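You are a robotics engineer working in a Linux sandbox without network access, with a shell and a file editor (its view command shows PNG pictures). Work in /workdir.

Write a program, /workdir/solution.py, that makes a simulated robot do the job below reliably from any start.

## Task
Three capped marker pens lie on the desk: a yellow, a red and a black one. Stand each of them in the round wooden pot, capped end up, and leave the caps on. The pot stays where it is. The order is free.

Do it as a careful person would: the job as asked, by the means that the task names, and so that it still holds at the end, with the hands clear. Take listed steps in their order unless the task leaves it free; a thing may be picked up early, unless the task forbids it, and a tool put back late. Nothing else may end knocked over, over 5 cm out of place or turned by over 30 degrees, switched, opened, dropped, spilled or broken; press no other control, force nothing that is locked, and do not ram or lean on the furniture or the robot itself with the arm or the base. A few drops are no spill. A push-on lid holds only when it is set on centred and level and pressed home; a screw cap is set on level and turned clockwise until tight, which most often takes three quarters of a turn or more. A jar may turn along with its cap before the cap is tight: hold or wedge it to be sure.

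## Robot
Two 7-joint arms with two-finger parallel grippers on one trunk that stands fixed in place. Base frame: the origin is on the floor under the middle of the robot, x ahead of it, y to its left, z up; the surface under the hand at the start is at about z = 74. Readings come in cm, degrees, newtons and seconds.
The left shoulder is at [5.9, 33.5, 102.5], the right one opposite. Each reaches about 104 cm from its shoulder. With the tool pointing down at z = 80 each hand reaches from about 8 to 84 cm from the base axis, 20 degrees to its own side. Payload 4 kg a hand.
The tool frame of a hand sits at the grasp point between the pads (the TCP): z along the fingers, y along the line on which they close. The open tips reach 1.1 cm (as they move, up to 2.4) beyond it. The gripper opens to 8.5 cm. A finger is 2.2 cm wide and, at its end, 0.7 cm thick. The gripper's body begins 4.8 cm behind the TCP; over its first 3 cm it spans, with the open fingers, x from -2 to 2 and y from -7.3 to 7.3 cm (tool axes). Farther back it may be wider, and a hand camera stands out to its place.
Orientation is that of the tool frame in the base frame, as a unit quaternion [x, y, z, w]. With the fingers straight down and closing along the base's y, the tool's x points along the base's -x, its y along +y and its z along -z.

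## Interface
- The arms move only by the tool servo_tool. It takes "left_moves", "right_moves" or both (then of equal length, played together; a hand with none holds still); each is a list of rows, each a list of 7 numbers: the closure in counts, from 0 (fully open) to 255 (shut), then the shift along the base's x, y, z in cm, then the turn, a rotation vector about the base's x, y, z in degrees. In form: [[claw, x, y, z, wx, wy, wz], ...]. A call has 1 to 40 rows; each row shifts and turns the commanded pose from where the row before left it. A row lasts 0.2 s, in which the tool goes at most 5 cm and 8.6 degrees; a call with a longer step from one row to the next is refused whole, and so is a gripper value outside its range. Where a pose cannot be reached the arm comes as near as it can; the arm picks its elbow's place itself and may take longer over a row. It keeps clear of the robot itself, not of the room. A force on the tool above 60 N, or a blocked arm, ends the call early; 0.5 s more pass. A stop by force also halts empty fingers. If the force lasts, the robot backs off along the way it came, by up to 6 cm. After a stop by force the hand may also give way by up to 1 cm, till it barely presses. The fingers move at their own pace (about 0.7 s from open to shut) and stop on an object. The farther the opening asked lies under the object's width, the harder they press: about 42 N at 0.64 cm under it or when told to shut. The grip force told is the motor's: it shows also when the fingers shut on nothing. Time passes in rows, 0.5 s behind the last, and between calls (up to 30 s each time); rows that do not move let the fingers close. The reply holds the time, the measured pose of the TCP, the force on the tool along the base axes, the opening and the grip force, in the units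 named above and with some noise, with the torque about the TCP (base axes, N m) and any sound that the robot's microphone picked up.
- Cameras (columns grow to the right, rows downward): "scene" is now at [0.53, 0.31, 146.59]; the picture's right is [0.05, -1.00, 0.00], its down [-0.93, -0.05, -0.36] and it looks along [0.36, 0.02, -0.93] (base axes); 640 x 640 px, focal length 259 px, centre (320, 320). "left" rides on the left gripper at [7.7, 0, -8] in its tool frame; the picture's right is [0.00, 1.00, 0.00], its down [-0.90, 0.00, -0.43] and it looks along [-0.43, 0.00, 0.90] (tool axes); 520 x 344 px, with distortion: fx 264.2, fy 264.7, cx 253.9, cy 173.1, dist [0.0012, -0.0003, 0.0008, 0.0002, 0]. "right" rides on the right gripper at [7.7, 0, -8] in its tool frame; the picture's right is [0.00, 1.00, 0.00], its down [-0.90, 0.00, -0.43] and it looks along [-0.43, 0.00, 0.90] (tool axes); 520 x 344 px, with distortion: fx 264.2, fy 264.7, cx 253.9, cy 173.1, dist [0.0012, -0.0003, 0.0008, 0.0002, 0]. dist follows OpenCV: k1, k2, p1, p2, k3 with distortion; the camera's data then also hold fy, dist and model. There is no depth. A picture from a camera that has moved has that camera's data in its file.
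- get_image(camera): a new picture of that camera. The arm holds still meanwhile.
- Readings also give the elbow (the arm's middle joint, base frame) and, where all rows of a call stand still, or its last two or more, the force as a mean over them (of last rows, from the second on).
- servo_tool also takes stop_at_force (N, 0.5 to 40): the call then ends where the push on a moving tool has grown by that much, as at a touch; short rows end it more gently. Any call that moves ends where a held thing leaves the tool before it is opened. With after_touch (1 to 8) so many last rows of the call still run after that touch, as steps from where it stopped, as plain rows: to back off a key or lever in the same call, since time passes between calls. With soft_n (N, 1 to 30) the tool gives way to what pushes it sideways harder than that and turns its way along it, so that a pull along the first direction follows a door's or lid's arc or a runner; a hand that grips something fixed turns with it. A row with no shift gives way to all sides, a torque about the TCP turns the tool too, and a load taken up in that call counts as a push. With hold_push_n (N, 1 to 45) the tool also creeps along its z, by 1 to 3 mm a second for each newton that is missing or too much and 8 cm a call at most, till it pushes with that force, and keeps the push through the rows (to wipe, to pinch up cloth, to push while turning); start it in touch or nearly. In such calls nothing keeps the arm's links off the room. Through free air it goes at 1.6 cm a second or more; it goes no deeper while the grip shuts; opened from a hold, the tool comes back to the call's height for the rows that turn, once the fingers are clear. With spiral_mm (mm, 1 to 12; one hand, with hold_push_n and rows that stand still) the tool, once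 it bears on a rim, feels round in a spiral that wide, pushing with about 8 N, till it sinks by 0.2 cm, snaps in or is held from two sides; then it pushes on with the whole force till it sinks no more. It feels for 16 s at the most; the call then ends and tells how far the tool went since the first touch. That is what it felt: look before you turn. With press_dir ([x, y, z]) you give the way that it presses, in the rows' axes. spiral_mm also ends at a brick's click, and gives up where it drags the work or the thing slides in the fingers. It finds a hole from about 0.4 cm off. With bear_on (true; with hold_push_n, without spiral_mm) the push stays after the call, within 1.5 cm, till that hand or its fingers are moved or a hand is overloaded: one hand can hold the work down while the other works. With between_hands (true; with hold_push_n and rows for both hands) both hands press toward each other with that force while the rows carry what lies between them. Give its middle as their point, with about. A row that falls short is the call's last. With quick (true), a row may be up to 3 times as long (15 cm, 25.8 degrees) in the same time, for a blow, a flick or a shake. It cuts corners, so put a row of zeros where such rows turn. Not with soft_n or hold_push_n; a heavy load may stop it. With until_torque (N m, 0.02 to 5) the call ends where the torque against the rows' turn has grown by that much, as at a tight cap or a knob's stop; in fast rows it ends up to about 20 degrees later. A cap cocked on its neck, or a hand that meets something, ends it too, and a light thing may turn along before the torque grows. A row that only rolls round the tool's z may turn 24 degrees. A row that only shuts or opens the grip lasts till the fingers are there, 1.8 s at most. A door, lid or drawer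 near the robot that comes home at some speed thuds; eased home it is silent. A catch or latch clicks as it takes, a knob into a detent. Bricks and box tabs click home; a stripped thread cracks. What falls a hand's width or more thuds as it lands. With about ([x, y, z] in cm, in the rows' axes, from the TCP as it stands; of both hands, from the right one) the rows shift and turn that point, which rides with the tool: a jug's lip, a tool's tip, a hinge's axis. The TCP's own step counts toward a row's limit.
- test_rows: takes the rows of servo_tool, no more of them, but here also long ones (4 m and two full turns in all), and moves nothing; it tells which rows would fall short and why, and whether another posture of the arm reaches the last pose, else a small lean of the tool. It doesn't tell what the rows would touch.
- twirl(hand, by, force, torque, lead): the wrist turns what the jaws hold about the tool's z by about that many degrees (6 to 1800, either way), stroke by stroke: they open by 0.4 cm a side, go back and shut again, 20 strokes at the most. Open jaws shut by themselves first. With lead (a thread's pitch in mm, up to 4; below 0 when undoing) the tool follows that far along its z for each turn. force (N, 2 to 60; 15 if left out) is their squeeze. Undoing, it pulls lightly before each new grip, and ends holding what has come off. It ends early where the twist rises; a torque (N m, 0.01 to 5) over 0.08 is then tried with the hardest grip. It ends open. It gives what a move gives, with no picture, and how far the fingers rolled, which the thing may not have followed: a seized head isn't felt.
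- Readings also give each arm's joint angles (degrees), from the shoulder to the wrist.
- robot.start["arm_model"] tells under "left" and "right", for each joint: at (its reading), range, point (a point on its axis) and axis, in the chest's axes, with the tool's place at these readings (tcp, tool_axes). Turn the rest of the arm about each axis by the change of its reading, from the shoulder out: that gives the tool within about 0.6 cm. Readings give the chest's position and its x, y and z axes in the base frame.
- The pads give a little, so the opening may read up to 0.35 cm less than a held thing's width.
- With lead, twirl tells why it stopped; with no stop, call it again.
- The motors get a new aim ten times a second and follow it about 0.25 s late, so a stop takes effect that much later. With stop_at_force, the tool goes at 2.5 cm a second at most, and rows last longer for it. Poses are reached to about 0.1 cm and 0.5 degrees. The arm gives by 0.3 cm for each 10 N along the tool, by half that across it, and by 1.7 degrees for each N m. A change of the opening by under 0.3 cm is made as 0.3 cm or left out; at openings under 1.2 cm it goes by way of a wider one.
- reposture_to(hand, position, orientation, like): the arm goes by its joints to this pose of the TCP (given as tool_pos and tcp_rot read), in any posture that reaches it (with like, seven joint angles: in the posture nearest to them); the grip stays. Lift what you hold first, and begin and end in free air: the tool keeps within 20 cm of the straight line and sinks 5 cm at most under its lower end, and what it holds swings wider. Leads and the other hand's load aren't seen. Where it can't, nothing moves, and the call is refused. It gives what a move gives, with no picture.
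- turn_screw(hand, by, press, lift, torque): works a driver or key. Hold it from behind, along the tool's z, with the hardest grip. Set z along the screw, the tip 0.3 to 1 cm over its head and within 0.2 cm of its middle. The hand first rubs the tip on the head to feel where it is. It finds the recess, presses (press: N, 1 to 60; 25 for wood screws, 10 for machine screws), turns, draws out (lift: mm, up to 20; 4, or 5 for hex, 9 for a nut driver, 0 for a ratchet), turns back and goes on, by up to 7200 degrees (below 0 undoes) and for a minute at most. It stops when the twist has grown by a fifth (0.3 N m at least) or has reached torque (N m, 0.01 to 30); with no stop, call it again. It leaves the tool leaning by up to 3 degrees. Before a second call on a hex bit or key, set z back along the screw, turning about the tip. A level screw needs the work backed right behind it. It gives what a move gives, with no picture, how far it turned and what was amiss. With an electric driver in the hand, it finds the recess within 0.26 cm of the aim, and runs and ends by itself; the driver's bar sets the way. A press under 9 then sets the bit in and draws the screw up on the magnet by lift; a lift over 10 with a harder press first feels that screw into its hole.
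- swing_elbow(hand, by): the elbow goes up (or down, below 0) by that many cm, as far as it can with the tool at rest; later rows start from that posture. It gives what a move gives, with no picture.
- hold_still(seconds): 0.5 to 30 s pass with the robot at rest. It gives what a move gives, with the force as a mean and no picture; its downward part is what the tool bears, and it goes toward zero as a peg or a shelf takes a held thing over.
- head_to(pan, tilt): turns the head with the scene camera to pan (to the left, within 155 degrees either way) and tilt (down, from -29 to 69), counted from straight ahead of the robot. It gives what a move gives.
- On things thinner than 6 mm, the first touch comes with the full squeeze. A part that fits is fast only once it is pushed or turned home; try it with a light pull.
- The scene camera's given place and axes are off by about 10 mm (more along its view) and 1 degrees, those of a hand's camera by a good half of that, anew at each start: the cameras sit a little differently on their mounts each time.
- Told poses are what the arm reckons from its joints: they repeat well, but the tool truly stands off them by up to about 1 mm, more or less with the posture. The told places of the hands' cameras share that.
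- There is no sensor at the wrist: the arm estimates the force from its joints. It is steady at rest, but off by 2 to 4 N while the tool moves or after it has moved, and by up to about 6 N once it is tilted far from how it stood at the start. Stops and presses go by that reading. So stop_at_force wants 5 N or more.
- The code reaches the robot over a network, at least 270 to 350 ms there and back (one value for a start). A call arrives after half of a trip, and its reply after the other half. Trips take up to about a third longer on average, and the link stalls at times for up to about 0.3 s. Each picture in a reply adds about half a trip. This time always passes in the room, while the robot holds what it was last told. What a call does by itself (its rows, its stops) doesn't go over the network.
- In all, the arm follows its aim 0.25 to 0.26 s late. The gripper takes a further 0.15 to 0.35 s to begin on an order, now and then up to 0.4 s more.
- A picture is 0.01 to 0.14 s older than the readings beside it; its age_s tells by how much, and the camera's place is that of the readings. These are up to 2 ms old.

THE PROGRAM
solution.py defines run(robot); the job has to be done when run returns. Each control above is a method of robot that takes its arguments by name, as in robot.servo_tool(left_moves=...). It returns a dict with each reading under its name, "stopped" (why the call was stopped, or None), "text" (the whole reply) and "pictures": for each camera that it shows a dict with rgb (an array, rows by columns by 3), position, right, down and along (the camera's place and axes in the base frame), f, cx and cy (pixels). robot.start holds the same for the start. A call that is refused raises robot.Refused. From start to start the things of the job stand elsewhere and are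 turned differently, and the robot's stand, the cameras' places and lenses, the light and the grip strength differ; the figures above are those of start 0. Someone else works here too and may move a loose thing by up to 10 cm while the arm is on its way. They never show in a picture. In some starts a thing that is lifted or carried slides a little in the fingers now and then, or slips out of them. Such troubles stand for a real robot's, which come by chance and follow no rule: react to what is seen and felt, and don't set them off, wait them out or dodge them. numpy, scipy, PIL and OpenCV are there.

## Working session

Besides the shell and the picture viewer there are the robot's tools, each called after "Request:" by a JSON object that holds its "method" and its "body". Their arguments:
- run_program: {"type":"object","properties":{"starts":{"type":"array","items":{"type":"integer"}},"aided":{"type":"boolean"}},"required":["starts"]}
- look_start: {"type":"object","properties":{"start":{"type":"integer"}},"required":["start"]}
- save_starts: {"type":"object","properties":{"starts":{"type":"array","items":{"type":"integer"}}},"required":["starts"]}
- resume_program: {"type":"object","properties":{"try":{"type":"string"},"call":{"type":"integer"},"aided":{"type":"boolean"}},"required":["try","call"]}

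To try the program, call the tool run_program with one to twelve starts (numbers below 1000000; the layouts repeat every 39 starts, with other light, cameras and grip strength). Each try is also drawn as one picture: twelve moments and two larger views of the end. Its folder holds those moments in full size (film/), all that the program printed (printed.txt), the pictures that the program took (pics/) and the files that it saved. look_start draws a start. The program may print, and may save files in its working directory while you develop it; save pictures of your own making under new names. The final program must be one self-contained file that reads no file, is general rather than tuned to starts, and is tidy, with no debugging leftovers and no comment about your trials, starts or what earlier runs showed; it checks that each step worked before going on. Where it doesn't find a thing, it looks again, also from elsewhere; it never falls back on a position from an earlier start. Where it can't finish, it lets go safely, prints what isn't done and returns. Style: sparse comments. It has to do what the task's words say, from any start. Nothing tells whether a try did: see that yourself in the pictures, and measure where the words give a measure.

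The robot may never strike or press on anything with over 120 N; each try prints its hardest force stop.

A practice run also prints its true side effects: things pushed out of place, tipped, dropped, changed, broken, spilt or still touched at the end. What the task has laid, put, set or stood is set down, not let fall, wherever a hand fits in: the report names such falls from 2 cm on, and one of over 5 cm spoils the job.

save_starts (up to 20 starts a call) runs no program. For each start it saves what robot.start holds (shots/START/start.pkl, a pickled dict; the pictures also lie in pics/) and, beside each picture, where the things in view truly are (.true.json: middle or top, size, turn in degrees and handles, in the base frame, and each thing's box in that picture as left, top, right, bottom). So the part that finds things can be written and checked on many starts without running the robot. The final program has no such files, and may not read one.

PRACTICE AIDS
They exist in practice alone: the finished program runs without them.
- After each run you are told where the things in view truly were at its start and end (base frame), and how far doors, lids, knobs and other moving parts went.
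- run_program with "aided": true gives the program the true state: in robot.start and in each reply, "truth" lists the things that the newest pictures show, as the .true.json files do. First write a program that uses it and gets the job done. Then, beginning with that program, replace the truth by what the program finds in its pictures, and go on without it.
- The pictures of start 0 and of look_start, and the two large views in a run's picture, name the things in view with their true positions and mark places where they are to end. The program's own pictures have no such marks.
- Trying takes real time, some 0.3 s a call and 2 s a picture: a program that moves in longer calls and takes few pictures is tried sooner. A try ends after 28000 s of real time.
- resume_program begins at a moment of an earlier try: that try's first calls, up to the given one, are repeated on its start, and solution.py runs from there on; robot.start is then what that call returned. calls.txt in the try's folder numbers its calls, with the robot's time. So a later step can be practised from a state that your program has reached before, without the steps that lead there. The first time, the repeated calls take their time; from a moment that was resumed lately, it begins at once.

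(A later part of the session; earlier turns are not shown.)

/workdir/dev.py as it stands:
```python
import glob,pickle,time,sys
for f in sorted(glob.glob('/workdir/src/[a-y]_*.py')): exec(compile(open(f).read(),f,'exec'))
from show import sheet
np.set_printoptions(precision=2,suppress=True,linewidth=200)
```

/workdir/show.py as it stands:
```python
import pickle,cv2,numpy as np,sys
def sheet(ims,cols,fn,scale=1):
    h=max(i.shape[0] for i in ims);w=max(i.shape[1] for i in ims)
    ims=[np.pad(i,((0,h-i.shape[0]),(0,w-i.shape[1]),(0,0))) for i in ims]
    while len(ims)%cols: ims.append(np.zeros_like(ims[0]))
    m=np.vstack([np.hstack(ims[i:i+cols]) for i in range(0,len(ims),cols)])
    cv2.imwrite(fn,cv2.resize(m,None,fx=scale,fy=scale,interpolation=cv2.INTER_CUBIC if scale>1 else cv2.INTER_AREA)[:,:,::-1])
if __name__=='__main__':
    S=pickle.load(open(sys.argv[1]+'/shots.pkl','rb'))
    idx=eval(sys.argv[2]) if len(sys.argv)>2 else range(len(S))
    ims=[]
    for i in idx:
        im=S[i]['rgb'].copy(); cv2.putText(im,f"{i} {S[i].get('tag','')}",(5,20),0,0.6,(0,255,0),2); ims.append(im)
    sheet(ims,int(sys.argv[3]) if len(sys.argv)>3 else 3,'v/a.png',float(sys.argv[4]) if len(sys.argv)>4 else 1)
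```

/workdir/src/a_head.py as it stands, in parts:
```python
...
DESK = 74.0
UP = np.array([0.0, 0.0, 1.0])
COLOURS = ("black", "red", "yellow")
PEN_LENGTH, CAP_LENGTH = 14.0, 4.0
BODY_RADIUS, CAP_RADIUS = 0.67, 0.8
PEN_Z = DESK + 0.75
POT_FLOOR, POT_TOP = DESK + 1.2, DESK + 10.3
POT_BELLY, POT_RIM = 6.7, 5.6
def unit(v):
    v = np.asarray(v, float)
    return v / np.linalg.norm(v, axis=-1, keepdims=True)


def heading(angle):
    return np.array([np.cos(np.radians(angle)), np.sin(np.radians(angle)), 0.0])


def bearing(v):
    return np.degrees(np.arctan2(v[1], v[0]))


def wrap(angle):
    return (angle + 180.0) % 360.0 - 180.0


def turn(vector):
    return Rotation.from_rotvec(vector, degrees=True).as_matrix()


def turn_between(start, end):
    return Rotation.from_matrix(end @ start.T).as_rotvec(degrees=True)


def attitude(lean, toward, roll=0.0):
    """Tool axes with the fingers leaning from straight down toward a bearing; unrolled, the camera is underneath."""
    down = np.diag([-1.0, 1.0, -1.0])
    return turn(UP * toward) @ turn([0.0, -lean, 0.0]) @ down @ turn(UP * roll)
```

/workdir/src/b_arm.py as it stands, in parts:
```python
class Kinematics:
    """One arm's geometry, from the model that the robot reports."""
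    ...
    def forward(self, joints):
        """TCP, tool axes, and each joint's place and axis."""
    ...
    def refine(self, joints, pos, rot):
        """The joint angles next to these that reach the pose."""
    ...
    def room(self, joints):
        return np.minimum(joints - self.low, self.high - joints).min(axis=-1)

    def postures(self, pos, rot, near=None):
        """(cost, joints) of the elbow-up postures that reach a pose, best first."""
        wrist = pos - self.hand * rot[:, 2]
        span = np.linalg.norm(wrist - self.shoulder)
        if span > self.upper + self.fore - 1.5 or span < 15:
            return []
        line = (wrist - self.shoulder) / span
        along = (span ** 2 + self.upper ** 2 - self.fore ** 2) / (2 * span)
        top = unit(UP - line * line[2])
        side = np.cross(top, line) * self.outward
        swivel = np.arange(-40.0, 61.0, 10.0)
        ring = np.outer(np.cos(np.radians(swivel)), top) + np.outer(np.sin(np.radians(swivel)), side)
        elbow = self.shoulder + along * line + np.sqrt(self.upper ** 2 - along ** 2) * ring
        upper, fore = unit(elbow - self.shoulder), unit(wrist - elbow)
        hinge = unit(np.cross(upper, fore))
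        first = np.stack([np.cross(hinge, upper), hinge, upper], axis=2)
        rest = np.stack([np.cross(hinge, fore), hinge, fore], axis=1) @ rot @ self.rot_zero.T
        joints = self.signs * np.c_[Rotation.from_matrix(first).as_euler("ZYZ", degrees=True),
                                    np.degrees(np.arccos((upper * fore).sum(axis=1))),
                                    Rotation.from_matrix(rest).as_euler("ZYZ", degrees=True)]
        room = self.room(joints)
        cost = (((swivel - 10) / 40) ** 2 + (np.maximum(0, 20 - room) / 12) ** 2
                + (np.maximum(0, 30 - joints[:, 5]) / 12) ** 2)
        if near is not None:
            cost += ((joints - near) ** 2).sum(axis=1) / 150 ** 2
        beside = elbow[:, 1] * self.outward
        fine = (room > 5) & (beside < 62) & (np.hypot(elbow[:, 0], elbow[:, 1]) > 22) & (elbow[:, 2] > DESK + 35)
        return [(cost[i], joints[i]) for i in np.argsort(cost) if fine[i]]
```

```bash
cd /workdir; python3 - <<'E'
s=open('src/b_arm.py').read()
s=s.replace("""+ (np.maximum(0, 30 - joints[:, 5]) / 12) ** 2)""","""+ (np.maximum(0, 30 - joints[:, 5]) / 12) ** 2 + (np.maximum(0, 20 - joints[:, 1]) / 10) ** 2)""")
open('src/b_arm.py','w').write(s)
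E
cat > src/f_world.py <<'E'


@dataclass
class Pen:
    """A pen by its tail end and the unit vector from there to its cap."""
    colour: str
    tail: np.ndarray
    axis: np.ndarray

    def at(self, distance):
        return self.tail + np.multiply.outer(distance, self.axis)

    @property
    def middle(self):
        return self.at(PEN_LENGTH / 2)

    def in_frame(self, pos, rot):
        return Pen(self.colour, (self.tail - pos) @ rot, self.axis @ rot)

    def from_frame(self, pos, rot):
        return Pen(self.colour, pos + rot @ self.tail, rot @ self.axis)

    def spheres(self):
        return np.c_[self.at(np.linspace(0.7, PEN_LENGTH - 0.7, 10)), np.full(10, CAP_RADIUS)]

    def distance(self, points):
        along = np.clip((points - self.tail) @ self.axis, 0.5, PEN_LENGTH - 0.5)
        return np.linalg.norm(points - self.at(along), axis=-1) - CAP_RADIUS

    def apart(self, other):
        ends = np.array([0.0, PEN_LENGTH])
        return np.linalg.norm(self.at(ends) - other.at(ends), axis=1).max()


def hand_spheres(gap):
    """The hand and wrist as spheres (x, y, z, radius) in the tool frame; the first four are the fingertips."""
    half = gap / 2
    sided = [(-0.55, half + 0.5, 1.8, 0.6), (0.55, half + 0.5, 1.8, 0.6), (-0.45, half + 0.6, 0.6, 0.8),
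             (0.45, half + 0.6, 0.6, 0.8), (0, half + 1.3, -1.0, 1.4), (0, half + 2.3, -2.6, 1.3),
             (0, half / 2 + 4.2, -4.5, 1.2), (0, 6.0, -6.4, 1.1), (-0.8, half + 0.8, -4.0, 1.4),
             (0.8, half + 0.8, -4.0, 1.4), (0, 2.4, -7.5, 2.4), (5.7, 3.0, -14.5, 2.2)]
    middle = [(0, 0, -11.8, 4.3), (0, 0, -15.5, 4.2), (0, 0, -20, 4.3), (0, 0, -25, 4.8), (0, 0, -31, 5.8),
              (-4.3, 0, -9.7, 2.3), (8.2, 0, -9.1, 2.1), (5.5, 0, -10.5, 1.5), (5.7, 0, -14.5, 2.2)]
    return np.array([(x, side * y, z, r) for x, y, z, r in sided for side in (-1, 1)] + middle, float)


def carried(spheres, pos, rot):
    return np.c_[pos + spheres[:, :3] @ rot.T, spheres[:, 3]]


def from_cylinder(points, centre, radius, top):
    out = np.linalg.norm(points[..., :2] - centre[:2], axis=-1) - radius
    over = points[..., 2] - top
    return np.minimum(np.maximum(out, over), 0) + np.hypot(np.maximum(out, 0), np.maximum(over, 0))


class World:
    """What is known of the desk: the pot, the pens and a bound on the height of everything else."""

    def __init__(self):
        self.pot = None
        self.lying = {}
        self.potted = {}
        self.set_clutter(np.zeros(GRID.shape[:2]), np.ones(GRID.shape[:2], bool))

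    def set_clutter(self, height, bare):
        self.height, self.bare = height, bare
        solid = height[..., None] > np.arange(CELL, TALLEST + 10, CELL)
        solid[GRID[..., 0] > self.depth_limit()] = True
        self.field = (ndimage.distance_transform_edt(~solid) - ndimage.distance_transform_edt(solid)) * CELL
        self.inside = ndimage.distance_transform_edt(bare) * CELL
        self.front = GRID[np.argmax(bare.mean(axis=1) > 0.3), 0, 0]

    def depth_limit(self):
        return max(61.0, self.pot[0] + 12) if self.pot is not None else 61.0

    def lookup(self, table, points):
        index = (points - GRID[0, 0] - UP * CELL)[..., :table.ndim] / CELL
        return ndimage.map_coordinates(table, np.moveaxis(index, -1, 0), order=1, mode="nearest")

    def from_pot(self, points):
        if self.pot is None:
            return np.full(points.shape[:-1], 99.0)
        return np.minimum(from_cylinder(points, self.pot, POT_BELLY, DESK + 6.5),
                          from_cylinder(points, self.pot, POT_RIM, POT_TOP))

    def clearance(self, spheres, skip=None, pot=True):
        """The least gap between spheres (last two axes) and all things but the desk and the pen `skip`."""
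        points = spheres[..., :3]
        gap = self.lookup(self.field, points)
        if pot:
            gap = np.minimum(gap, self.from_pot(points))
        for pen in (*self.lying.values(), *self.potted.values()):
            if pen.colour != skip:
                gap = np.minimum(gap, pen.distance(points))
        return (gap - spheres[..., 3]).min(axis=-1)
E
cat >> src/a_head.py <<'E'


def level_grid(low, high, cell, z=DESK):
    """Points of a level rectangle, rows along x and columns along y."""
    x, y = np.meshgrid(np.arange(low[0], high[0], cell), np.arange(low[1], high[1], cell), indexing="ij")
    return np.stack([x, y, np.full_like(x, z)], axis=-1)


CELL, TALLEST = 0.5, 21.0
GRID = level_grid((10.0, -65.0), (76.0, 65.0), CELL)


class Trouble(Exception):
    """A step did not work out; the job goes on from a fresh look at the desk."""
E
cat > src/g_plan.py <<'E'


FINGER_TIP, FINGER_HALF = 2.35, 1.1
APPROACH_GAP, RELEASE_GAP = 3.2, 3.0
CAP_HOLD = 11.8
SLANTS = (55, 62, 48, 68)
HOVER = 5.0
LEAN, FOOT_OUT = 8.0, 1.1
BESIDE = 11.0


@dataclass
class Grip:
    arm: "Arm"
    hold: float
    slant: float
    flip: bool = False
    cost: float = 0.0

    def pose(self, pen, world):
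        """The tool pose that pinches a lying pen `hold` from its tail, the fingers at `slant` to its length."""
        sin, cos = np.sin(np.radians(self.slant)), np.cos(np.radians(self.slant))
        z, x = -cos * pen.axis - sin * UP, -sin * pen.axis + cos * UP
        rot = np.c_[x, np.cross(z, x), z]
        beside = pen.at(self.hold) + np.outer([-2.2, -1.3, 1.3, 2.2], rot[:, 1])
        lowest = 0.15 if world.lookup(world.inside, beside).min() > 0.3 else 0.33
        depth = CAP_RADIUS - lowest
        back = depth * cos / sin
        ahead = min(depth * sin / max(cos, 1e-6), 2 * FINGER_HALF / sin - back)
        corner = pen.at(self.hold + (ahead - back) / 2)
        corner[2] = DESK + lowest
        pos = corner - FINGER_TIP * z + FINGER_HALF * x
        return pos, rot @ turn(UP * 180) if self.flip else rot


def tightness(gap, wanted):
    return (max(0.0, wanted - gap) / 0.6) ** 2


def reach_cost(arm, poses):
    """The cost of the best posture at the worst of the poses; infinite where one is out of reach."""
    options = [arm.kin.postures(pos, rot) for pos, rot in poses]
    return max(option[0][0] if option else np.inf for option in options)


def grip_cost(world, grip, pen, least):
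    pos, rot = grip.pose(pen, world)
    spheres = carried(hand_spheres(APPROACH_GAP), pos, rot)
    gap = min(world.clearance(spheres[4:], pen.colour), world.clearance(spheres[:4], pen.colour) + 0.7)
    if gap < least:
        return np.inf
    return tightness(gap, 1.8) + reach_cost(grip.arm, [(pos, rot), (pos + UP * HOVER, rot)]) + grip.arm.reluctance


@dataclass
class Stand:
    """How a pen goes into the pot: the bearing of the fingers, the side it leans to, and how far out its foot is."""
    toward: float
    side: float
    out: float = FOOT_OUT
    cost: float = 0.0

    def pose(self, held, pot):
        back = unit(np.array([0.0, 0.0, -1.0]) + held.axis * held.axis[2])
        in_tool = np.c_[held.axis, back, np.cross(held.axis, back)]
        behind = -heading(self.toward)
        rot = turn(heading(self.side + 90) * LEAN) @ np.c_[UP, behind, np.cross(UP, behind)] @ in_tool.T
        foot = np.array([pot[0], pot[1], POT_FLOOR + 0.1]) + heading(self.side) * self.out
        return foot - rot @ held.tail, rot

    def entry(self, world):
        """How far the pen is raised to pass over the rim and the other pens."""
        return max([POT_TOP + 1.8] + [pen.at(PEN_LENGTH)[2] + 1.2 for pen in world.potted.values()]) - POT_FLOOR

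    def waiting(self):
        """From the pose in the pot to the one next to it."""
        return -heading(self.toward) * BESIDE + UP * 3.5


def plan_stands(world, arm, held):
    """Ways to stand the held pen in the pot, best first."""
    hand = hand_spheres(RELEASE_GAP)
    others = list(world.potted.values())
    found = []
    for toward in arm.kin.outward * -np.arange(15, 136, 15):
        for side in toward + np.arange(-120, 121, 20):
            stand = Stand(toward, side)
            pos, rot = stand.pose(held, world.pot)
            gap = min(world.clearance(carried(hand[4:], pos, rot), held.colour),
                      world.clearance(carried(hand[:4], pos, rot), held.colour, pot=False))
            shaft = held.from_frame(pos, rot).at(np.linspace(1, PEN_LENGTH, 8))
            crowding = sum(tightness(pen.distance(shaft).min() - BODY_RADIUS, 0.3) for pen in others)
            stand.cost = tightness(gap, 1.2) + crowding + (0 if others else (wrap(side - toward) / 40) ** 2)
            found.append(stand)
    best = {}
    for stand in sorted(found, key=lambda stand: stand.cost):
        best.setdefault(stand.toward, stand)
    for stand in best.values():
        pos, rot = stand.pose(held, world.pot)
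        stops = (np.zeros(3), UP * stand.entry(world), stand.waiting())
        stand.cost += reach_cost(arm, [(pos + stop, rot) for stop in stops])
        stand.cost += tightness(world.clearance(carried(hand, pos + stops[2], rot), held.colour), 1.5)
    return sorted((stand for stand in best.values() if stand.cost < 30), key=lambda stand: stand.cost)


def stand_costs(world, arms, colour):
    """For each arm and slant, the cost of standing a pen that is held like that."""
    sample = Pen(colour, np.array([40.0, 0.0, PEN_Z]), heading(0))
    costs = {}
    for arm in arms:
        for slant in SLANTS:
            held = sample.in_frame(*Grip(arm, CAP_HOLD, slant).pose(sample, world))
            stands = plan_stands(world, arm, held)
            if stands:
                costs[arm, slant] = stands[0].cost + ((slant - SLANTS[0]) / 12) ** 2
    return costs


def plan_cap_grip(world, pen, standing, least=0.7):
    """The best slanted grip on the cap, from which the pen can go straight into the pot."""
    grips = [Grip(arm, CAP_HOLD, slant, cost=cost) for (arm, slant), cost in standing.items()]
    for grip in grips:
        grip.cost += grip_cost(world, grip, pen, least)
    return min((grip for grip in grips if np.isfinite(grip.cost)), key=lambda grip: grip.cost, default=None)


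def plan_body_grips(world, pen, arms, least=0.3):
    """Upright grips that serve to shift a pen on the desk, best first."""
    grips = [Grip(arm, hold, 90, flip, ((hold - 7) / 3) ** 2)
             for arm in arms for hold in (7, 5.5, 8.5, 4, 2.5, 11.8) for flip in (False, True)]
    for grip in grips:
        grip.cost += grip_cost(world, grip, pen, least)
    return sorted((grip for grip in grips if np.isfinite(grip.cost)), key=lambda grip: grip.cost)


def between(start, end, share):
    """A lying pen part of the way from one place to another."""
    axis = heading(bearing(start.axis) + share * wrap(bearing(end.axis) - bearing(start.axis)))
    middle = start.middle + share * (end.middle - start.middle)
    return Pen(start.colour, middle - axis * PEN_LENGTH / 2, axis)


def plan_shift(world, pen, grips, standing):
    """A grip and a clear place near by from which the pen can then be taken by its cap."""
    offsets = level_grid((-18, -18), (18.1, 18.1), 2.0, 0.0).reshape(-1, 3)
    hand = hand_spheres(APPROACH_GAP)
    places = []
    for spin in range(-180, 180, 15):
        axis = heading(bearing(pen.axis) + spin)
        turned = Pen(pen.colour, pen.middle - axis * PEN_LENGTH / 2, axis)
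        moves = np.c_[offsets, np.zeros(len(offsets))][:, None]
        body = turned.spheres() + moves
        reach = carried(hand, *Grip(grips[0].arm, CAP_HOLD, SLANTS[0]).pose(turned, world)) + moves
        gap = np.minimum(world.clearance(body, pen.colour), world.clearance(reach, pen.colour))
        edge = body[..., 0].min(axis=1) - world.front
        fine = (gap > 1.2) & (edge > 4) & (world.lookup(world.inside, body[..., :3]).min(axis=1) > 1.5)
        cost = ((offsets ** 2).sum(axis=1) / 12 ** 2 + (spin / 70) ** 2 + (np.maximum(0, 3 - gap) / 1.2) ** 2
                + (np.maximum(0, 10 - edge) / 4) ** 2)
        places += [(cost[i], Pen(pen.colour, turned.tail + offsets[i], axis)) for i in np.flatnonzero(fine)]
    best = (np.inf, None, None)
    for cost, place in sorted(places, key=lambda entry: entry[0])[:150]:
        if cost > best[0] - 1.0:
            break
        then = plan_cap_grip(world, place, standing, least=1.2)
        if then is None:
            continue
        for grip in grips[:6]:
            total = cost + then.cost + grip.cost
            if total < best[0]:
                total += shift_cost(world, grip, pen, place)
                best = min(best, (total, grip, place), key=lambda entry: entry[0])
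    return best[1:]


def shift_cost(world, grip, pen, place):
    """The cost of carrying a pen just above the desk to a place; infinite where that cannot be done."""
    steps = [between(pen, place, share) for share in np.linspace(0, 1, 13)]
    poses = [grip.pose(step, world) for step in steps]
    hand = hand_spheres(APPROACH_GAP)
    swept = np.array([np.vstack([carried(hand, *pose), step.spheres()]) for pose, step in zip(poses, steps)])
    gaps = world.clearance(swept + np.r_[UP, 0], pen.colour)
    if gaps.min() < min(1.0, gaps[0] - 0.1):
        return np.inf
    joints, worst = None, 0.0
    for pos, rot in poses[::3]:
        options = grip.arm.kin.postures(pos, rot, joints)
        if not options or joints is not None and np.abs(options[0][1] - joints).max() > 90:
            return np.inf
        worst, joints = max(worst, options[0][0]), options[0][1]
    return worst + tightness(gaps[-1], 2.0)
E
cat > src/h_move.py <<'E'


class Arm:
    """One arm's moves, each of them checked."""

    def __init__(self, link, world, side):
        self.link, self.world, self.side = link, world, side
        self.kin = Kinematics(link.state, side)
        self.gap_asked = 8.5
        self.held = None
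        self.mount = None
        self.reluctance = 0.0

    def reading(self, name):
        return np.array(self.link.state[f"{self.side}_{name}"], float)

    @property
    def pose(self):
        return self.reading("tool_pos"), Rotation.from_quat(self.reading("tcp_rot")).as_matrix()

    @property
    def holding(self):
        return 0.95 < self.reading("finger_gap") < 1.9 and self.reading("grip_force") > 8

    def servo(self, steps, **options):
        claw = int(np.clip(round((8.68 - self.gap_asked) / 0.0344), 0, 255)) if self.gap_asked < 8.4 else 0
        rows = [[claw, *map(float, step)] for step in steps]
        return self.link.call("servo_tool", **{f"{self.side}_moves": rows}, **options)["stopped"]

    def fingers(self, gap):
        if gap != self.gap_asked:
            self.gap_asked = gap
            self.servo(np.zeros((1, 6)))

    def check_load(self):
        if self.held is not None and not self.holding:
            colour, self.held = self.held.colour, None
            raise Trouble(f"the {colour} pen slipped out of the fingers")

    def glide(self, pos, rot=None, step=2.0, feel=None):
        """Go in a straight line. With `feel` (N) the move ends at a touch; tells whether it did."""
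        start, axes = self.pose
        move = np.r_[pos - start, turn_between(axes, axes if rot is None else rot)]
        count = int(np.clip(np.ceil(max(np.linalg.norm(move[:3]) / step, np.linalg.norm(move[3:]) / 6)), 1, 40))
        stopped = self.servo([move / count] * count, **({"stop_at_force": feel} if feel else {}))
        self.check_load()
        if stopped and feel:
            return True
        if stopped or np.linalg.norm(self.pose[0] - pos) > 0.8:
            raise Trouble(f"the {self.side} arm fell short: {stopped or 'out of reach'}")
        return False

    def shape(self):
        hand = hand_spheres(max(float(self.reading("finger_gap")), 1.6))
        return hand if self.held is None else np.vstack([hand, self.held.spheres()])

    def gaps(self, start, end):
        """The clearance along the way from one posture to another."""
        shape, count = self.shape(), int(np.abs(end - start).max() / 2.5) + 3
        swept = np.array([carried(shape, *self.kin.forward(joints)[:2]) for joints in np.linspace(start, end, count)])
        gap = self.world.clearance(swept, self.held and self.held.colour)
        gap = np.minimum(gap, (swept[..., 2] - swept[..., 3]).min(axis=1) - DESK)
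        other = carried(self.other.shape(), *self.other.pose)
        apart = np.linalg.norm(swept[:, :, None, :3] - other[:, :3], axis=-1) - swept[:, :, None, 3] - other[:, 3]
        gap = np.minimum(gap, apart.min(axis=(1, 2)) - 2)
        if self.held is not None:
            gap = np.minimum(gap, swept[:, -5, 0] - self.world.front - 4)
        return gap

    def route(self, start, end):
        """Postures that lead clear of everything to `end`, over the lowest way that serves."""
        first, last = self.kin.forward(start)[0], self.kin.forward(end)[0]
        direct = self.gaps(start, end)
        wanted = min(1.5, direct[0] - 0.2, direct[-1] - 0.2)

        def clear(a, b):
            path = np.array([self.kin.forward(joints)[0] for joints in np.linspace(a, b, 7)])
            bow = np.linalg.norm(path - np.linspace(path[0], path[-1], 7), axis=1).max()
            return bow < 8 and path[:, 2].min() > path[[0, -1], 2].min() - 3 and self.gaps(a, b).min() >= wanted

        if clear(start, end):
            return [end]
        for level in max(first[2], last[2]) + np.array([0.0, 4.0, 8.0, 14.0, 22.0]):
            stops = [start]
            for share in np.linspace(0, 1, 5):
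                joints = start + share * (end - start)
                pos = first + share * (last - first)
                joints = self.kin.refine(joints, np.r_[pos[:2], level], self.kin.forward(joints)[1])
                if joints is not None and self.kin.room(joints) > 3:
                    stops.append(joints)
            stops.append(end)
            way, index = [], 0
            while index is not None and index < len(stops) - 1:
                index = next((i for i in range(len(stops) - 1, index, -1) if clear(stops[index], stops[i])), None)
                way.append(index)
            if index is not None:
                return [stops[i] for i in way]
        return None

    def travel(self, pos, rot):
        """Go through free air to a pose, in a posture that leaves the joints some room."""
        refusal = "no clear way"
        for choice in range(5):
            start = self.reading("joint angles")
            options = self.kin.postures(pos, rot, start)
            end = self.kin.refine(options[choice][1], pos, rot) if choice < len(options) else None
            way = None if end is None else self.route(start, end)
            if way is None:
                continue
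            try:
                for joints in way:
                    stop, axes = self.kin.forward(joints)[:2]
                    reply = self.link.call("reposture_to", hand=self.side, position=stop.tolist(), like=joints.tolist(),
                                           orientation=Rotation.from_matrix(axes).as_quat().tolist())
                    self.check_load()
                    if reply["stopped"] or np.linalg.norm(self.pose[0] - stop) > 1.0:
                        raise Trouble(f"the {self.side} arm was stopped: {reply['stopped']}")
                return
            except self.link.robot.Refused as error:
                refusal = str(error)
        raise Trouble(f"the {self.side} arm cannot get there: {refusal}")

    def park(self):
        pos, rot = np.array([38.0, self.kin.outward * 42, DESK + 35]), attitude(0, self.kin.outward * 20)
        if np.linalg.norm(self.pose[0] - pos) > 1:
            self.travel(pos, rot)


class Link:
    """The robot's controls, with the latest readings kept."""

    def __init__(self, robot):
        self.robot = robot
        self.state = dict(robot.start)

    def call(self, name, **arguments):
        reply = getattr(self.robot, name)(**arguments)
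        self.state.update(reply)
        return reply

    def picture(self, camera):
        return self.call("get_image", camera=camera)["pictures"][camera]
E
cat > aid.py <<'E'

import pickle
np.set_printoptions(precision=2,suppress=True,linewidth=200)
def truth_height(things):
    H=np.zeros(GRID.shape[:2])
    for t in things:
        if 'foot_top_z' in t and not any(w in t['name'] for w in('marker','pot','mat','screen')):
            d=(GRID-t['centre'])@turn(UP*t['yaw']); m=(abs(d[...,0])<t['size'][0]/2)&(abs(d[...,1])<t['size'][1]/2)
            if 'mouse' in t['name']: m=(d[...,0]/3.9)**2+(d[...,1]/6.2)**2<1
            h=t['foot_top_z'][1]-DESK
            if 'tablet' in t['name']: h=np.minimum(h,2+2.2*(GRID[...,0]-t['centre'][0]+5.5))
            H=np.where(m,np.maximum(H,h),H)
    bare=H==0
    for t in things:
        if 'mat' in t['name']:
            d=(GRID-t['centre'])@turn(UP*t['yaw']); bare&=~((abs(d[...,0])<11.5)&(abs(d[...,1])<8.5)); bare&=GRID[...,0]>t['centre'][0]-15.6
    return H,bare
def truth_pens(things):
    B=[np.array(t['centre']) for t in things if t['name']=='marker pen']; C=[np.array(t['centre']) for t in things if t['name']=='marker cap']
    out=[]
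    for b in B:
        c=min(C,key=lambda c:abs(np.linalg.norm(c-b)-5.9)+9*(np.linalg.norm(c-b)>6.5),default=None)
        if c is None or abs(np.linalg.norm(c-b)-5.9)>0.4: out.append(None); continue
        a=unit(c-b); out.append(Pen('?',b-6.1*a,a))
    return out
def truth_pot(things):
    for t in things:
        if 'pot' in t['name']: return np.array([*t.get('centre',t.get('top'))[:2],DESK])
E
cat > exp2.py <<'E'

def run(robot):
    link=Link(robot); w=World(); arms=[Arm(link,w,s) for s in('right','left')]; arms[0].other,arms[1].other=arms[::-1]; arms[1].reluctance=3
    shots=[]; known={}
    oc=link.call
    def call(name,**k):
        r=oc(name,**k)
        if r.get('stopped') or 'sound' in r['text'] or 'heard' in r['text']: print('   !',name,r['stopped'],[l for l in r['text'].split('\n') if 'sound' in l or 'heard' in l],r['time_s'])
        return r
    link.call=call
    def shot(cam,tag=''):
        p=dict(link.picture(cam)); p['cam']=cam;p['tag']=tag; p['state']={k:v for k,v in link.state.items() if k not in('pictures','text','arm_model')}; shots.append(p); return link.state['truth']
    def update(T,tag):
        pot=truth_pot(T)
        if pot is not None:
            if w.pot is not None and np.linalg.norm(pot-w.pot)>0.15: print('  POT MOVED',tag,w.pot,pot,link.state['time_s'])
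            w.pot=pot
        P=[p for p in truth_pens(T) if p is not None]
        if not known:
            for c,p in zip(('black','red','yellow'),sorted(P,key=lambda p:p.tail[1])): p.colour=c; known[c]=p
        else:
            hold=[a.held.from_frame(*a.pose) for a in arms if a.held is not None]
            for h in hold: known[h.colour]=h
            free=dict(known)
            while P and free:
                d,i,c=min((p.apart(k),i,c) for i,p in enumerate(P) for c,k in free.items()); p=P.pop(i); p.colour=c; known[c]=p; del free[c]
                if d>0.35 and not any(h.colour==c for h in hold): print('  PEN MOVED',tag,c,round(d,1),p.tail,p.axis,link.state['time_s'])
        w.lying={c:Pen(c,np.r_[p.tail[:2],PEN_Z],unit(p.axis*[1,1,0])) for c,p in known.items() if abs(p.axis[2])<0.3 and 73<p.middle[2]<76 and not any(a.held is not None and a.held.colour==c for a in arms)}
        w.potted={c:p for c,p in known.items() if np.linalg.norm((p.middle-w.pot)[:2])<4 and p.middle[2]<84 and not any(a.held is not None and a.held.colour==c for a in arms)}
    def inhand(arm,tag):
        update(shot(arm.side,tag),tag); update(shot('scene',tag),tag); h=known[arm.held.colour].in_frame(*arm.pose)
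        print('  in hand',tag,'tail',h.tail-arm.held.tail,'axis',h.axis-arm.held.axis,'gap',arm.reading('finger_gap'),arm.reading('grip_force'),link.state['time_s']); arm.held=h
    def pick(grip,pen):
        arm=grip.arm; pos,rot=grip.pose(pen,w); arm.other.park(); arm.fingers(APPROACH_GAP); arm.travel(pos+UP*HOVER,rot)
        update(shot(arm.side,'hover'),'hover'); update(shot('scene','hover'),'hover')
        if known[pen.colour].apart(pen)>0.5: raise Trouble('moved')
        arm.glide(pos+UP*1.0,rot,feel=10); arm.glide(pos,rot,step=0.25,feel=8)
        arm.fingers(0); print('  grip',arm.reading('finger_gap'),arm.reading('grip_force'),arm.pose[0]-pos,arm.reading('contact_force'))
        if not arm.holding: raise Trouble('missed')
        arm.held=pen.in_frame(*arm.pose); del w.lying[pen.colour]; shot(arm.side,'gripped')
    for a in arms: a.park()
    link.call('head_to',pan=0,tilt=58)
    try:
      for n in range(10):
        try:
            T=shot('scene','look'); update(T,'look')
            if n==0: w.set_clutter(*truth_height(T))
            if not w.lying: break
            plans=[]
            for c,pen in w.lying.items():
                sc=stand_costs(w,arms,c); g=plan_cap_grip(w,pen,sc); plans.append((g.cost if g else 99,c,g,sc))
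            cost,c,g,sc=min(plans,key=lambda p:p[0]); pen=w.lying[c]
            if g is None or cost>12:
                g,place=plan_shift(w,pen,plan_body_grips(w,pen,arms),sc); arm=g.arm
                print('shift',c,arm.side,g.hold,g.flip,place.middle-pen.middle,bearing(place.axis).round(),link.state['time_s'])
                pick(g,pen); arm.glide(arm.pose[0]+UP*1.5)
                pos,rot=g.pose(place,w); arm.glide(pos+UP*1.5,rot); arm.glide(pos,rot,step=0.25,feel=6); known[c]=place
                arm.held=None; arm.fingers(APPROACH_GAP); arm.glide(pos+UP*HOVER); continue
            arm=g.arm; print('take',c,arm.side,g.slant,round(cost,1),link.state['time_s'])
            pick(g,pen); arm.glide(arm.pose[0]+UP*1.5); arm.glide(arm.pose[0]+UP*2+[max(0,w.front+8-pen.middle[0]),0,0]); inhand(arm,'lifted')
            s=plan_stands(w,arm,arm.held)[0]; pos,rot=s.pose(arm.held,w.pot); print('  stand',s)
            arm.travel(pos+s.waiting(),rot); inhand(arm,'beside')
            pos,rot=s.pose(arm.held,w.pot); arm.travel(pos+UP*s.entry(w),rot); inhand(arm,'above')
            pos,rot=s.pose(arm.held,w.pot); arm.glide(pos+UP*s.entry(w),rot)
            t=arm.glide(pos+UP*1.0,rot,step=0.5,feel=7); t2=arm.glide(pos-UP*0.8,rot,step=0.1,feel=5)
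            print('  touch',t,t2,arm.pose[0]-pos,arm.reading('contact_force')); inhand(arm,'down')
            arm.held=None; arm.fingers(RELEASE_GAP); arm.glide(arm.pose[0]-rot[:,2]*4+UP*2,step=1)
            update(shot(arm.side,'left'),'released'); arm.glide(arm.pose[0]+UP*5)
            print('  result',[(c,(p.tail-w.pot).round(1),np.degrees(np.arccos(p.axis[2])).round(),bearing(p.axis).round()) for c,p in w.potted.items()])
        except Trouble as e:
            print('TROUBLE',e,link.state['time_s'],[a.pose[0] for a in arms])
            for a in arms:
                if a.held is not None: raise
                if a.pose[0][2]<90: a.fingers(APPROACH_GAP); a.glide(a.pose[0]+UP*5)
                a.park()
      for a in arms: a.park()
      update(shot('scene','end'),'end')
    finally: pickle.dump(shots,open('shots.pkl','wb'))
E
cat > t2.py <<'E'
exec(open('dev.py').read()); exec(open('aid.py').read())
import json
class R: 
    def __init__(s,d): s.start=d
for st in [0,2,4,11,12,16,21]:
    d=pickle.load(open(f'shots/{st}/start.pkl','rb')); T=json.load(open(f'shots/{st}/pics/000_scene.true.json'))['things']
    link=Link(R(d)); w=World(); arms=[Arm(link,w,s) for s in('right','left')]; arms[1].reluctance=3
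    w.pot=truth_pot(T); w.set_clutter(*truth_height(T))
    B=sorted([np.array(t['centre']) for t in T if t['name']=='marker pen'],key=lambda b:b[1])
    w.lying={c:Pen(c,np.r_[b[0],b[1]+6.1,PEN_Z],heading(-90)) for c,b in zip(COLOURS,B)}
    t=time.time(); sc=stand_costs(w,arms,'red'); print(st,w.pot,w.front,{(a.side[0],s):round(float(c),1) for (a,s),c in sc.items()},round(time.time()-t,2))
    for c,p in w.lying.items():
        g=plan_cap_grip(w,p,sc); print('  ',c,g and (g.arm.side,g.slant,round(g.cost,1)),end=' ')
        t=time.time();g,pl=plan_shift(w,p,plan_body_grips(w,p,arms),sc); print('| shift',g and (g.arm.side,g.hold,g.flip,pl.middle-p.middle,bearing(pl.axis).round()),round(time.time()-t,2))
E
python3 t2.py
```

```text
0 [36.  -1.1 74. ] 23.0 {('r', 55): 0.0, ('r', 62): 0.3, ('r', 48): 0.3, ('r', 68): 1.2, ('l', 55): 0.0, ('l', 62): 0.3, ('l', 48): 0.3, ('l', 68): 1.2} 0.32
   black None | shift ('left', 7, True, array([4., 6., 0.]), np.float64(-90.0)) 0.54
   red ('right', 55, np.float64(1.2)) | shift ('right', 7, True, array([0., 0., 0.]), np.float64(-45.0)) 0.31
   yellow None | shift ('right', 7, False, array([2., 6., 0.]), np.float64(-60.0)) 0.19
2 [ 56.  -18.6  74. ] 33.0 {('r', 55): 0.0, ('r', 62): 0.3, ('r', 48): 0.3, ('r', 68): 1.2, ('l', 55): 0.0, ('l', 62): 0.3, ('l', 48): 0.3, ('l', 68): 1.2} 0.33
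   black ('right', 55, np.float64(0.0)) | shift ('right', 7, False, array([4., 6., 0.]), np.float64(-90.0)) 0.28
   red ('right', 55, np.float64(0.0)) | shift ('right', 11.8, True, array([-2.,  2.,  0.]), np.float64(-90.0)) 0.62
   yellow ('right', 55, np.float64(0.1)) | shift ('right', 7, False, array([0., 0., 0.]), np.float64(-90.0)) 0.2
4 [51.3 -7.7 74. ] 28.0 {('r', 55): 0.0, ('r', 62): 0.3, ('r', 48): 0.3, ('r', 68): 1.2, ('l', 55): 0.0, ('l', 62): 0.3, ('l', 48): 0.3, ('l', 68): 1.2} 0.34
   black ('left', 68, np.float64(4.8)) | shift ('right', 5.5, False, array([4., 6., 0.]), np.float64(-90.0)) 0.45
   red ('right', 55, np.float64(0.0)) | shift ('right', 11.8, False, array([-2.,  2.,  0.]), np.float64(-90.0)) 0.64
   yellow ('right', 55, np.float64(0.2)) | shift ('right', 7, False, array([0., 0., 0.]), np.float64(-90.0)) 0.23
11 [34.6 -5.8 74. ] 28.0 {('r', 55): 0.0, ('r', 62): 0.3, ('r', 48): 0.3, ('r', 68): 1.2, ('l', 55): 0.0, ('l', 62): 0.3, ('l', 48): 0.3, ('l', 68): 1.2} 0.36
   black ('right', 48, np.float64(0.7)) | shift None 1.77
   red ('right', 55, np.float64(0.0)) | shift ('right', 7, False, array([2., 2., 0.]), np.float64(-105.0)) 0.24
   yellow None | shift ('right', 7, False, array([2., 4., 0.]), np.float64(-75.0)) 0.24
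12 [43. 10. 74.] 23.0 {('r', 55): 0.0, ('r', 62): 0.3, ('r', 48): 0.3, ('r', 68): 1.2, ('l', 55): 0.0, ('l', 62): 0.3, ('l', 48): 0.3, ('l', 68): 1.2} 0.33
   black None | shift ('left', 7, True, array([ 4., 16.,  0.]), np.float64(-90.0)) 1.37
   red ('right', 62, np.float64(1.3)) | shift ('right', 7, False, array([0., 4., 0.]), np.float64(-90.0)) 0.25
   yellow None | shift ('right', 7, False, array([ 0., 10.,  0.]), np.float64(-105.0)) 0.18
16 [43.  0. 74.] 23.0 {('r', 55): 0.0, ('r', 62): 0.3, ('r', 48): 0.3, ('r', 68): 1.2, ('l', 55): 0.0, ('l', 62): 0.3, ('l', 48): 0.3, ('l', 68): 1.2} 0.32
   black ('right', 48, np.float64(1.9)) | shift ('left', 7, True, array([4., 6., 0.]), np.float64(-90.0)) 0.72
   red ('right', 55, np.float64(0.3)) | shift ('right', 7, False, array([0., 6., 0.]), np.float64(-75.0)) 0.34
   yellow None | shift ('right', 7, False, array([ 0., 10.,  0.]), np.float64(-105.0)) 0.21
21 [53.  5. 74.] 33.0 {('r', 55): 0.0, ('r', 62): 0.3, ('r', 48): 0.3, ('r', 68): 1.2, ('l', 55): 0.0, ('l', 62): 0.3, ('l', 48): 0.3, ('l', 68): 1.2} 0.35
   black ('right', 55, np.float64(0.3)) | shift ('right', 7, False, array([4., 6., 0.]), np.float64(-90.0)) 0.22
   red ('right', 55, np.float64(0.0)) | shift ('right', 7, False, array([-2.,  2.,  0.]), np.float64(-90.0)) 0.19
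   yellow None | shift ('right', 7, False, array([ 0., 10.,  0.]), np.float64(-105.0)) 0.19
```

```bash
cd /workdir; python3 - <<'E'
s=open('src/g_plan.py').read()
s=s.replace('''        """The tool pose that pinches a lying pen `hold` from its tail, the fingers at `slant` to its length."""
        sin, cos = np.sin(np.radians(self.slant)), np.cos(np.radians(self.slant))
        z, x = -cos * pen.axis - sin * UP, -sin * pen.axis + cos * UP
''','''        """The tool pose that pinches a lying pen `hold` from its tail, the fingers at `slant` to its length.

        The hand leans over the cap end, or over the tail if flipped, with its camera on top.
        """
        sin, cos = np.sin(np.radians(self.slant)), np.cos(np.radians(self.slant))
        sense = -1 if self.flip else 1
        z, x = -cos * sense * pen.axis - sin * UP, -sin * sense * pen.axis + cos * UP
''')
s=s.replace("corner = pen.at(self.hold + (ahead - back) / 2)","corner = pen.at(self.hold + sense * (ahead - back) / 2)")
s=s.replace("""        pos = corner - FINGER_TIP * z + FINGER_HALF * x
        return pos, rot @ turn(UP * 180) if self.flip else rot
""","""        return corner - FINGER_TIP * z + FINGER_HALF * x, rot
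""")
s=s.replace('''    """Upright grips that serve to shift a pen on the desk, best first."""
    grips = [Grip(arm, hold, 90, flip, ((hold - 7) / 3) ** 2)
             for arm in arms for hold in (7, 5.5, 8.5, 4, 2.5, 11.8) for flip in (False, True)]
''','''    """Grips that serve to shift a pen on the desk, best first."""
    grips = [Grip(arm, hold, slant, flip, ((hold - 7) / 3) ** 2 + ((90 - slant) / 35) ** 2)
             for arm in arms for hold in (7, 4.5, 2, CAP_HOLD) for slant in (90, 72, 55) for flip in (False, True)]
''')
s=s.replace("for grip in grips[:6]:","for grip in grips[:8]:")
open('src/g_plan.py','w').write(s)
E
python3 t2.py | grep -E "black|yellow"; cat src/[a-h]_*.py aid.py exp2.py > solution.py
```

```text
   black None | shift ('right', 7, True, array([2., 6., 0.]), np.float64(-90.0)) 0.71
   yellow None | shift ('right', 7, False, array([2., 6., 0.]), np.float64(-60.0)) 0.22
   black ('right', 55, np.float64(0.0)) | shift ('right', 7, True, array([4., 6., 0.]), np.float64(-90.0)) 0.23
   yellow ('right', 55, np.float64(0.1)) | shift ('right', 7, False, array([0., 0., 0.]), np.float64(-90.0)) 0.21
   black ('left', 68, np.float64(4.8)) | shift ('right', 7, True, array([4., 6., 0.]), np.float64(-90.0)) 0.32
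   yellow ('right', 55, np.float64(0.2)) | shift ('right', 7, False, array([0., 0., 0.]), np.float64(-90.0)) 0.22
   black ('right', 48, np.float64(0.7)) | shift None 1.51
   yellow None | shift ('right', 7, False, array([2., 4., 0.]), np.float64(-75.0)) 0.21
   black None | shift ('right', 7, True, array([ 4., 14.,  0.]), np.float64(-90.0)) 1.0
   yellow None | shift ('right', 7, False, array([ 0., 10.,  0.]), np.float64(-105.0)) 0.17
   black ('right', 48, np.float64(1.9)) | shift ('right', 7, True, array([4., 6., 0.]), np.float64(-90.0)) 0.74
   yellow None | shift ('right', 7, False, array([ 0., 10.,  0.]), np.float64(-105.0)) 0.2
   black ('right', 55, np.float64(0.3)) | shift ('right', 7, True, array([4., 6., 0.]), np.float64(-90.0)) 0.18
   yellow None | shift ('right', 7, False, array([ 0., 10.,  0.]), np.float64(-105.0)) 0.19
```

Request:
{"method": "run_program", "body": {"starts": [21], "aided": true}}

```text
start 21: the program crashed; ended at 10 s after 4 calls; force stops 0; side effects: none; picture: runs/006_start21/film.png
truly, at the start (base frame, cm): marker pen middle [45.0, 15.9, 74.7], turned 0.0 degrees; marker pen middle [45.8, -15.5, 74.7], turned -1.0 degrees; marker pen middle [35.9, -20.6, 74.7], turned 0.0 degrees; tablet power button middle [69.2, 23.7, 94.1], slid to -0.0 (shut 0.0, open 0.1); tablet computer middle [65.7, 12.7, 84.1], turned -89.0 degrees; marker cap middle [45.7, -21.4, 74.8], turned -1.0 degrees; burl pen pot middle [53.0, 5.0, 79.1], turned 0.0 degrees; computer mouse middle [52.4, -34.1, 76.5], turned -150.0 degrees; marker cap middle [45.0, 10.0, 74.8], turned 0.0 degrees; mouse mat middle [48.4, -32.6, 74.1], turned -4.0 degrees; marker cap middle [35.9, -26.5, 74.8], turned 0.0 degrees; headphones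 middle [49.1, 51.5, 78.6], turned -160.0 degrees; near screen middle [81.7, -23.5, 113.6], turned -103.0 degrees; far screen middle [81.2, 31.7, 113.6], turned -74.0 degrees; mug middle [67.8, 43.2, 80.8], turned -55.0 degrees; toy elephant middle [80.4, -18.4, 84.7], turned -70.0 degrees
truly, at the end (base frame, cm): marker pen middle [45.0, 15.9, 74.7], turned 0.0 degrees; marker pen middle [45.8, -15.5, 74.7], turned -1.0 degrees; marker pen middle [35.9, -20.6, 74.7], turned 0.0 degrees; headphones middle [49.1, 51.5, 78.6], turned -160.0 degrees; computer mouse middle [52.4, -34.1, 76.5], turned -150.0 degrees; marker cap middle [35.9, -26.5, 74.8], turned 0.0 degrees; mouse mat middle [48.4, -32.6, 74.1], turned -4.0 degrees; tablet power button middle [69.2, 23.7, 94.1], slid to -0.0 (shut 0.0, open 0.1); marker cap middle [45.7, -21.4, 74.8], turned -1.0 degrees; little desk lamp middle [69.8, 61.0, 101.7], turned 0.0 degrees; mug middle [67.8, 43.2, 80.8], turned -55.0 degrees; far screen middle [81.2, 31.7, 113.6], turned -74.0 degrees
truly, parts that move: tablet power button slides from 0 (shut) to 1 (open) mm: -0 at the start, -0 to -0 on the way, -0 at the end
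Traceback (most recent call last):
  File "solution.py", line 703, in run
    T=shot('scene','look'); update(T,'look')
                            ~~~~~~^^^^^^^^^^
  File "solution.py", line 686, in update
    w.potted={c:p for c,p in known.items() if np.linalg.norm((p.middle-w.pot)[:2])<4 and p.middle[2]<84 and not any(a.held is not None and a.held.colour==c for a in arms)}
                                                              ~~~~~~~~^~~~~~
TypeError: unsupported operand type(s) for -: 'float' and 'NoneType'
```

```bash
cd /workdir; python3 - <<'E'
s=open('exp2.py').read()
s=s.replace("""        P=[p for p in truth_pens(T) if p is not None]
        if not known:
            for c,p in zip(('black','red','yellow'),sorted(P,key=lambda p:p.tail[1])): p.colour=c; known[c]=p
""","""        P=[p for p in truth_pens(T) if p is not None]
        if not known:
            for c,b in zip(('black','red','yellow'),sorted([t['centre'] for t in T if t['name']=='marker pen'],key=lambda b:b[1])): known[c]=Pen(c,np.array([b[0],b[1]+6.1,PEN_Z]),heading(-90))
""")
s=s.replace("""    for a in arms: a.park()
    link.call('head_to'""","""    update(robot.start['truth'],'start')
    for a in arms: a.park()
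    link.call('head_to'""")
s=s.replace("truth_height(T))","truth_height(T+robot.start['truth']))")
open('exp2.py','w').write(s)
E
cat src/[a-h]_*.py aid.py exp2.py > solution.py
```

```text
(no output)
```

Request:
{"method": "run_program", "body": {"starts": [21], "aided": true}}

```text
start 21: the program ran to its end; ended at 201 s after 112 calls; force stops 0; side effects: none; picture: runs/007_start21/film.png
truly, at the start (base frame, cm): marker pen middle [45.0, 15.9, 74.7], turned 0.0 degrees; marker pen middle [45.8, -15.5, 74.7], turned -1.0 degrees; marker pen middle [35.9, -20.6, 74.7], turned 0.0 degrees; tablet power button middle [69.2, 23.7, 94.1], slid to -0.0 (shut 0.0, open 0.1); tablet computer middle [65.7, 12.7, 84.1], turned -89.0 degrees; marker cap middle [45.7, -21.4, 74.8], turned -1.0 degrees; burl pen pot middle [53.0, 5.0, 79.1], turned 0.0 degrees; computer mouse middle [52.4, -34.1, 76.5], turned -150.0 degrees; marker cap middle [45.0, 10.0, 74.8], turned 0.0 degrees; mouse mat middle [48.4, -32.6, 74.1], turned -4.0 degrees; marker cap middle [35.9, -26.5, 74.8], turned 0.0 degrees; headphones middle [49.1, 51.5, 78.6], turned -160.0 degrees; near screen middle [81.7, -23.5, 113.6], turned -103.0 degrees; far screen middle [81.2, 31.7, 113.6], turned -74.0 degrees; mug middle [67.8, 43.2, 80.8], turned -55.0 degrees; toy elephant middle [80.4, -18.4, 84.7], turned -70.0 degrees
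truly, at the end (base frame, cm): marker pen middle [51.7, 2.6, 81.3], turned -170.0 degrees; marker pen middle [55.7, 5.6, 81.3], turned 129.0 degrees; marker pen middle [51.3, 7.1, 81.2], turned 177.0 degrees; headphones middle [49.1, 51.5, 78.6], turned -160.0 degrees; computer mouse middle [52.4, -34.1, 76.5], turned -150.0 degrees; mouse mat middle [48.4, -32.6, 74.1], turned -4.0 degrees; tablet power button middle [69.2, 23.7, 94.1], slid to -0.0 (shut 0.0, open 0.1); little desk lamp middle [69.8, 61.0, 101.7], turned 0.0 degrees; mug middle [67.8, 43.2, 80.8], turned -55.0 degrees; marker cap middle [50.4, 8.5, 86.9], turned 177.0 degrees; far screen middle [81.2, 31.7, 113.6], turned -74.0 degrees
truly, parts that move: tablet power button slides from 0 (shut) to 1 (open) mm: -0 at the start, -0 to -0 on the way, -0 at the end; audio interface monitor knob turns from 0 (shut) to 270 (open) degrees: 135 at the start, 135 to 135 on the way, 135 at the end; audio interface phantom switch turns from 0 (shut) to 50 (open) degrees: -0 at the start, -0 to -0 on the way, -0 at the end; audio interface gain knob turns from 0 (shut) to 270 (open) degrees: 0 at the start, 0 to 0 on the way, 0 at the end; far screen power button slides from 0 (shut) to 2 (open) mm: -0 at the start, -0 to -0 on the way, -0 at the end
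as the tool got [] 51.2
  touch False True [ 0.    0.07 -0.04] [-0.5  0.3  0.8]
  in hand down tail [ 0.01 -0.08 -0.01] axis [-0.    0.01  0.  ] gap 1.49 38.3 51.2
  PEN MOVED released red 1.6 [54.25  5.29 75.38] [0.24 0.05 0.97] 55.5
  result [('red', array([1.2, 0.3, 1.4]), np.float64(14.0), np.float64(12.0))]
take black right 55 0.3 57.4
  grip 1.59 38.9 [-0.01 -0.    0.04] [ 0.3 -0.3 -0.6]
  in hand lifted tail [-0.02 -0.05  0.09] axis [ 0.01  0.   -0.01] gap 1.59 39.0 77.2
  stand Stand(toward=np.float64(90.0), side=np.float64(130.0), out=1.1, cost=np.float64(0.0))
  in hand beside tail [ 0.08  0.09 -0.05] axis [-0.   -0.    0.01] gap 1.59 38.4 89.3
  in hand above tail [-0.03 -0.09 -0.01] axis [ 0.    0.01 -0.01] gap 1.59 38.7 93.8
   ! servo_tool stopped in row 15 (right hand): the force on the tool changed by as much as was asked; the commanded pose now lies on the row's line, as far along as the tool got [] 106.0
  touch False True [-0.02  0.01 -0.02] [-0.8  1.1 -0.1]
  in hand down tail [0.01 0.19 0.  ] axis [-0.   -0.02  0.  ] gap 1.59 39.0 106.0
  PEN MOVED released black 1.9 [52.22  5.66 75.34] [-0.15  0.24  0.96] 110.4
  result [('black', array([-0.8,  0.7,  1.3]), np.float64(16.0), np.float64(123.0)), ('red', array([1.2, 0.3, 1.4]), np.float64(14.0), np.float64(12.0))]
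shift yellow right 7 False [ 0. 10.  0.] -105.0 112.3
  grip 1.4 38.5 [-0.05 -0.03 -0.02] [-2.  -1.7  0. ]
take yellow right 48 0.7 138.3
  grip 1.59 39.2 [-0.09  0.01  0.01] [-1.  -0.5  0.5]
  in hand lifted tail [-0.1  -0.04  0.09] axis [ 0.01 -0.   -0.01] gap 1.59 39.0 157.0
  stand Stand(toward=np.float64(105.0), side=np.float64(225.0), out=1.1, cost=np.float64(0.01189051432178146))
  in hand beside tail [ 0.   -0.12  0.07] axis [ 0.  0. -0.] gap 1.59 38.3 169.3
  in hand above tail [ 0.08  0.08 -0.14] axis [-0.01 -0.    0.01] gap 1.59 38.9 173.5
   ! servo_tool stopped in row 15 (right hand): the force on the tool changed by as much as was asked; the commanded pose now lies on the row's line, as far along as the tool got [] 186.1
  touch False True [ 0.01 -0.04 -0.03] [-0.1  0.   1.4]
  in hand down tail [-0.1   0.07  0.14] axis [ 0.   -0.01 -0.01] gap 1.59 38.6 186.1
  PEN MOVED released yellow 2.3 [52.11  4.15 75.41] [-0.07 -0.25  0.96] 190.4
  result [('black', array([-0.8,  0.7,  1.3]), np.float64(16.0), np.float64(123.0)), ('red', array([1.2, 0.3, 1.4]), np.float64(14.0), np.float64(12.0)), ('yellow', array([-0.9, -0.9,  1.4]), np.float64(15.0), np.float64(-105.0))]
```

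```bash
cd /workdir; sed -i "s/^def run(robot):/LOG=open('log.txt','w',buffering=1)\nimport builtins\ndef print(*a): builtins.print(*a,file=LOG)\ndef run(robot):/" exp2.py; cat src/[a-h]_*.py aid.py exp2.py > solution.py
```

```text
(no output)
```

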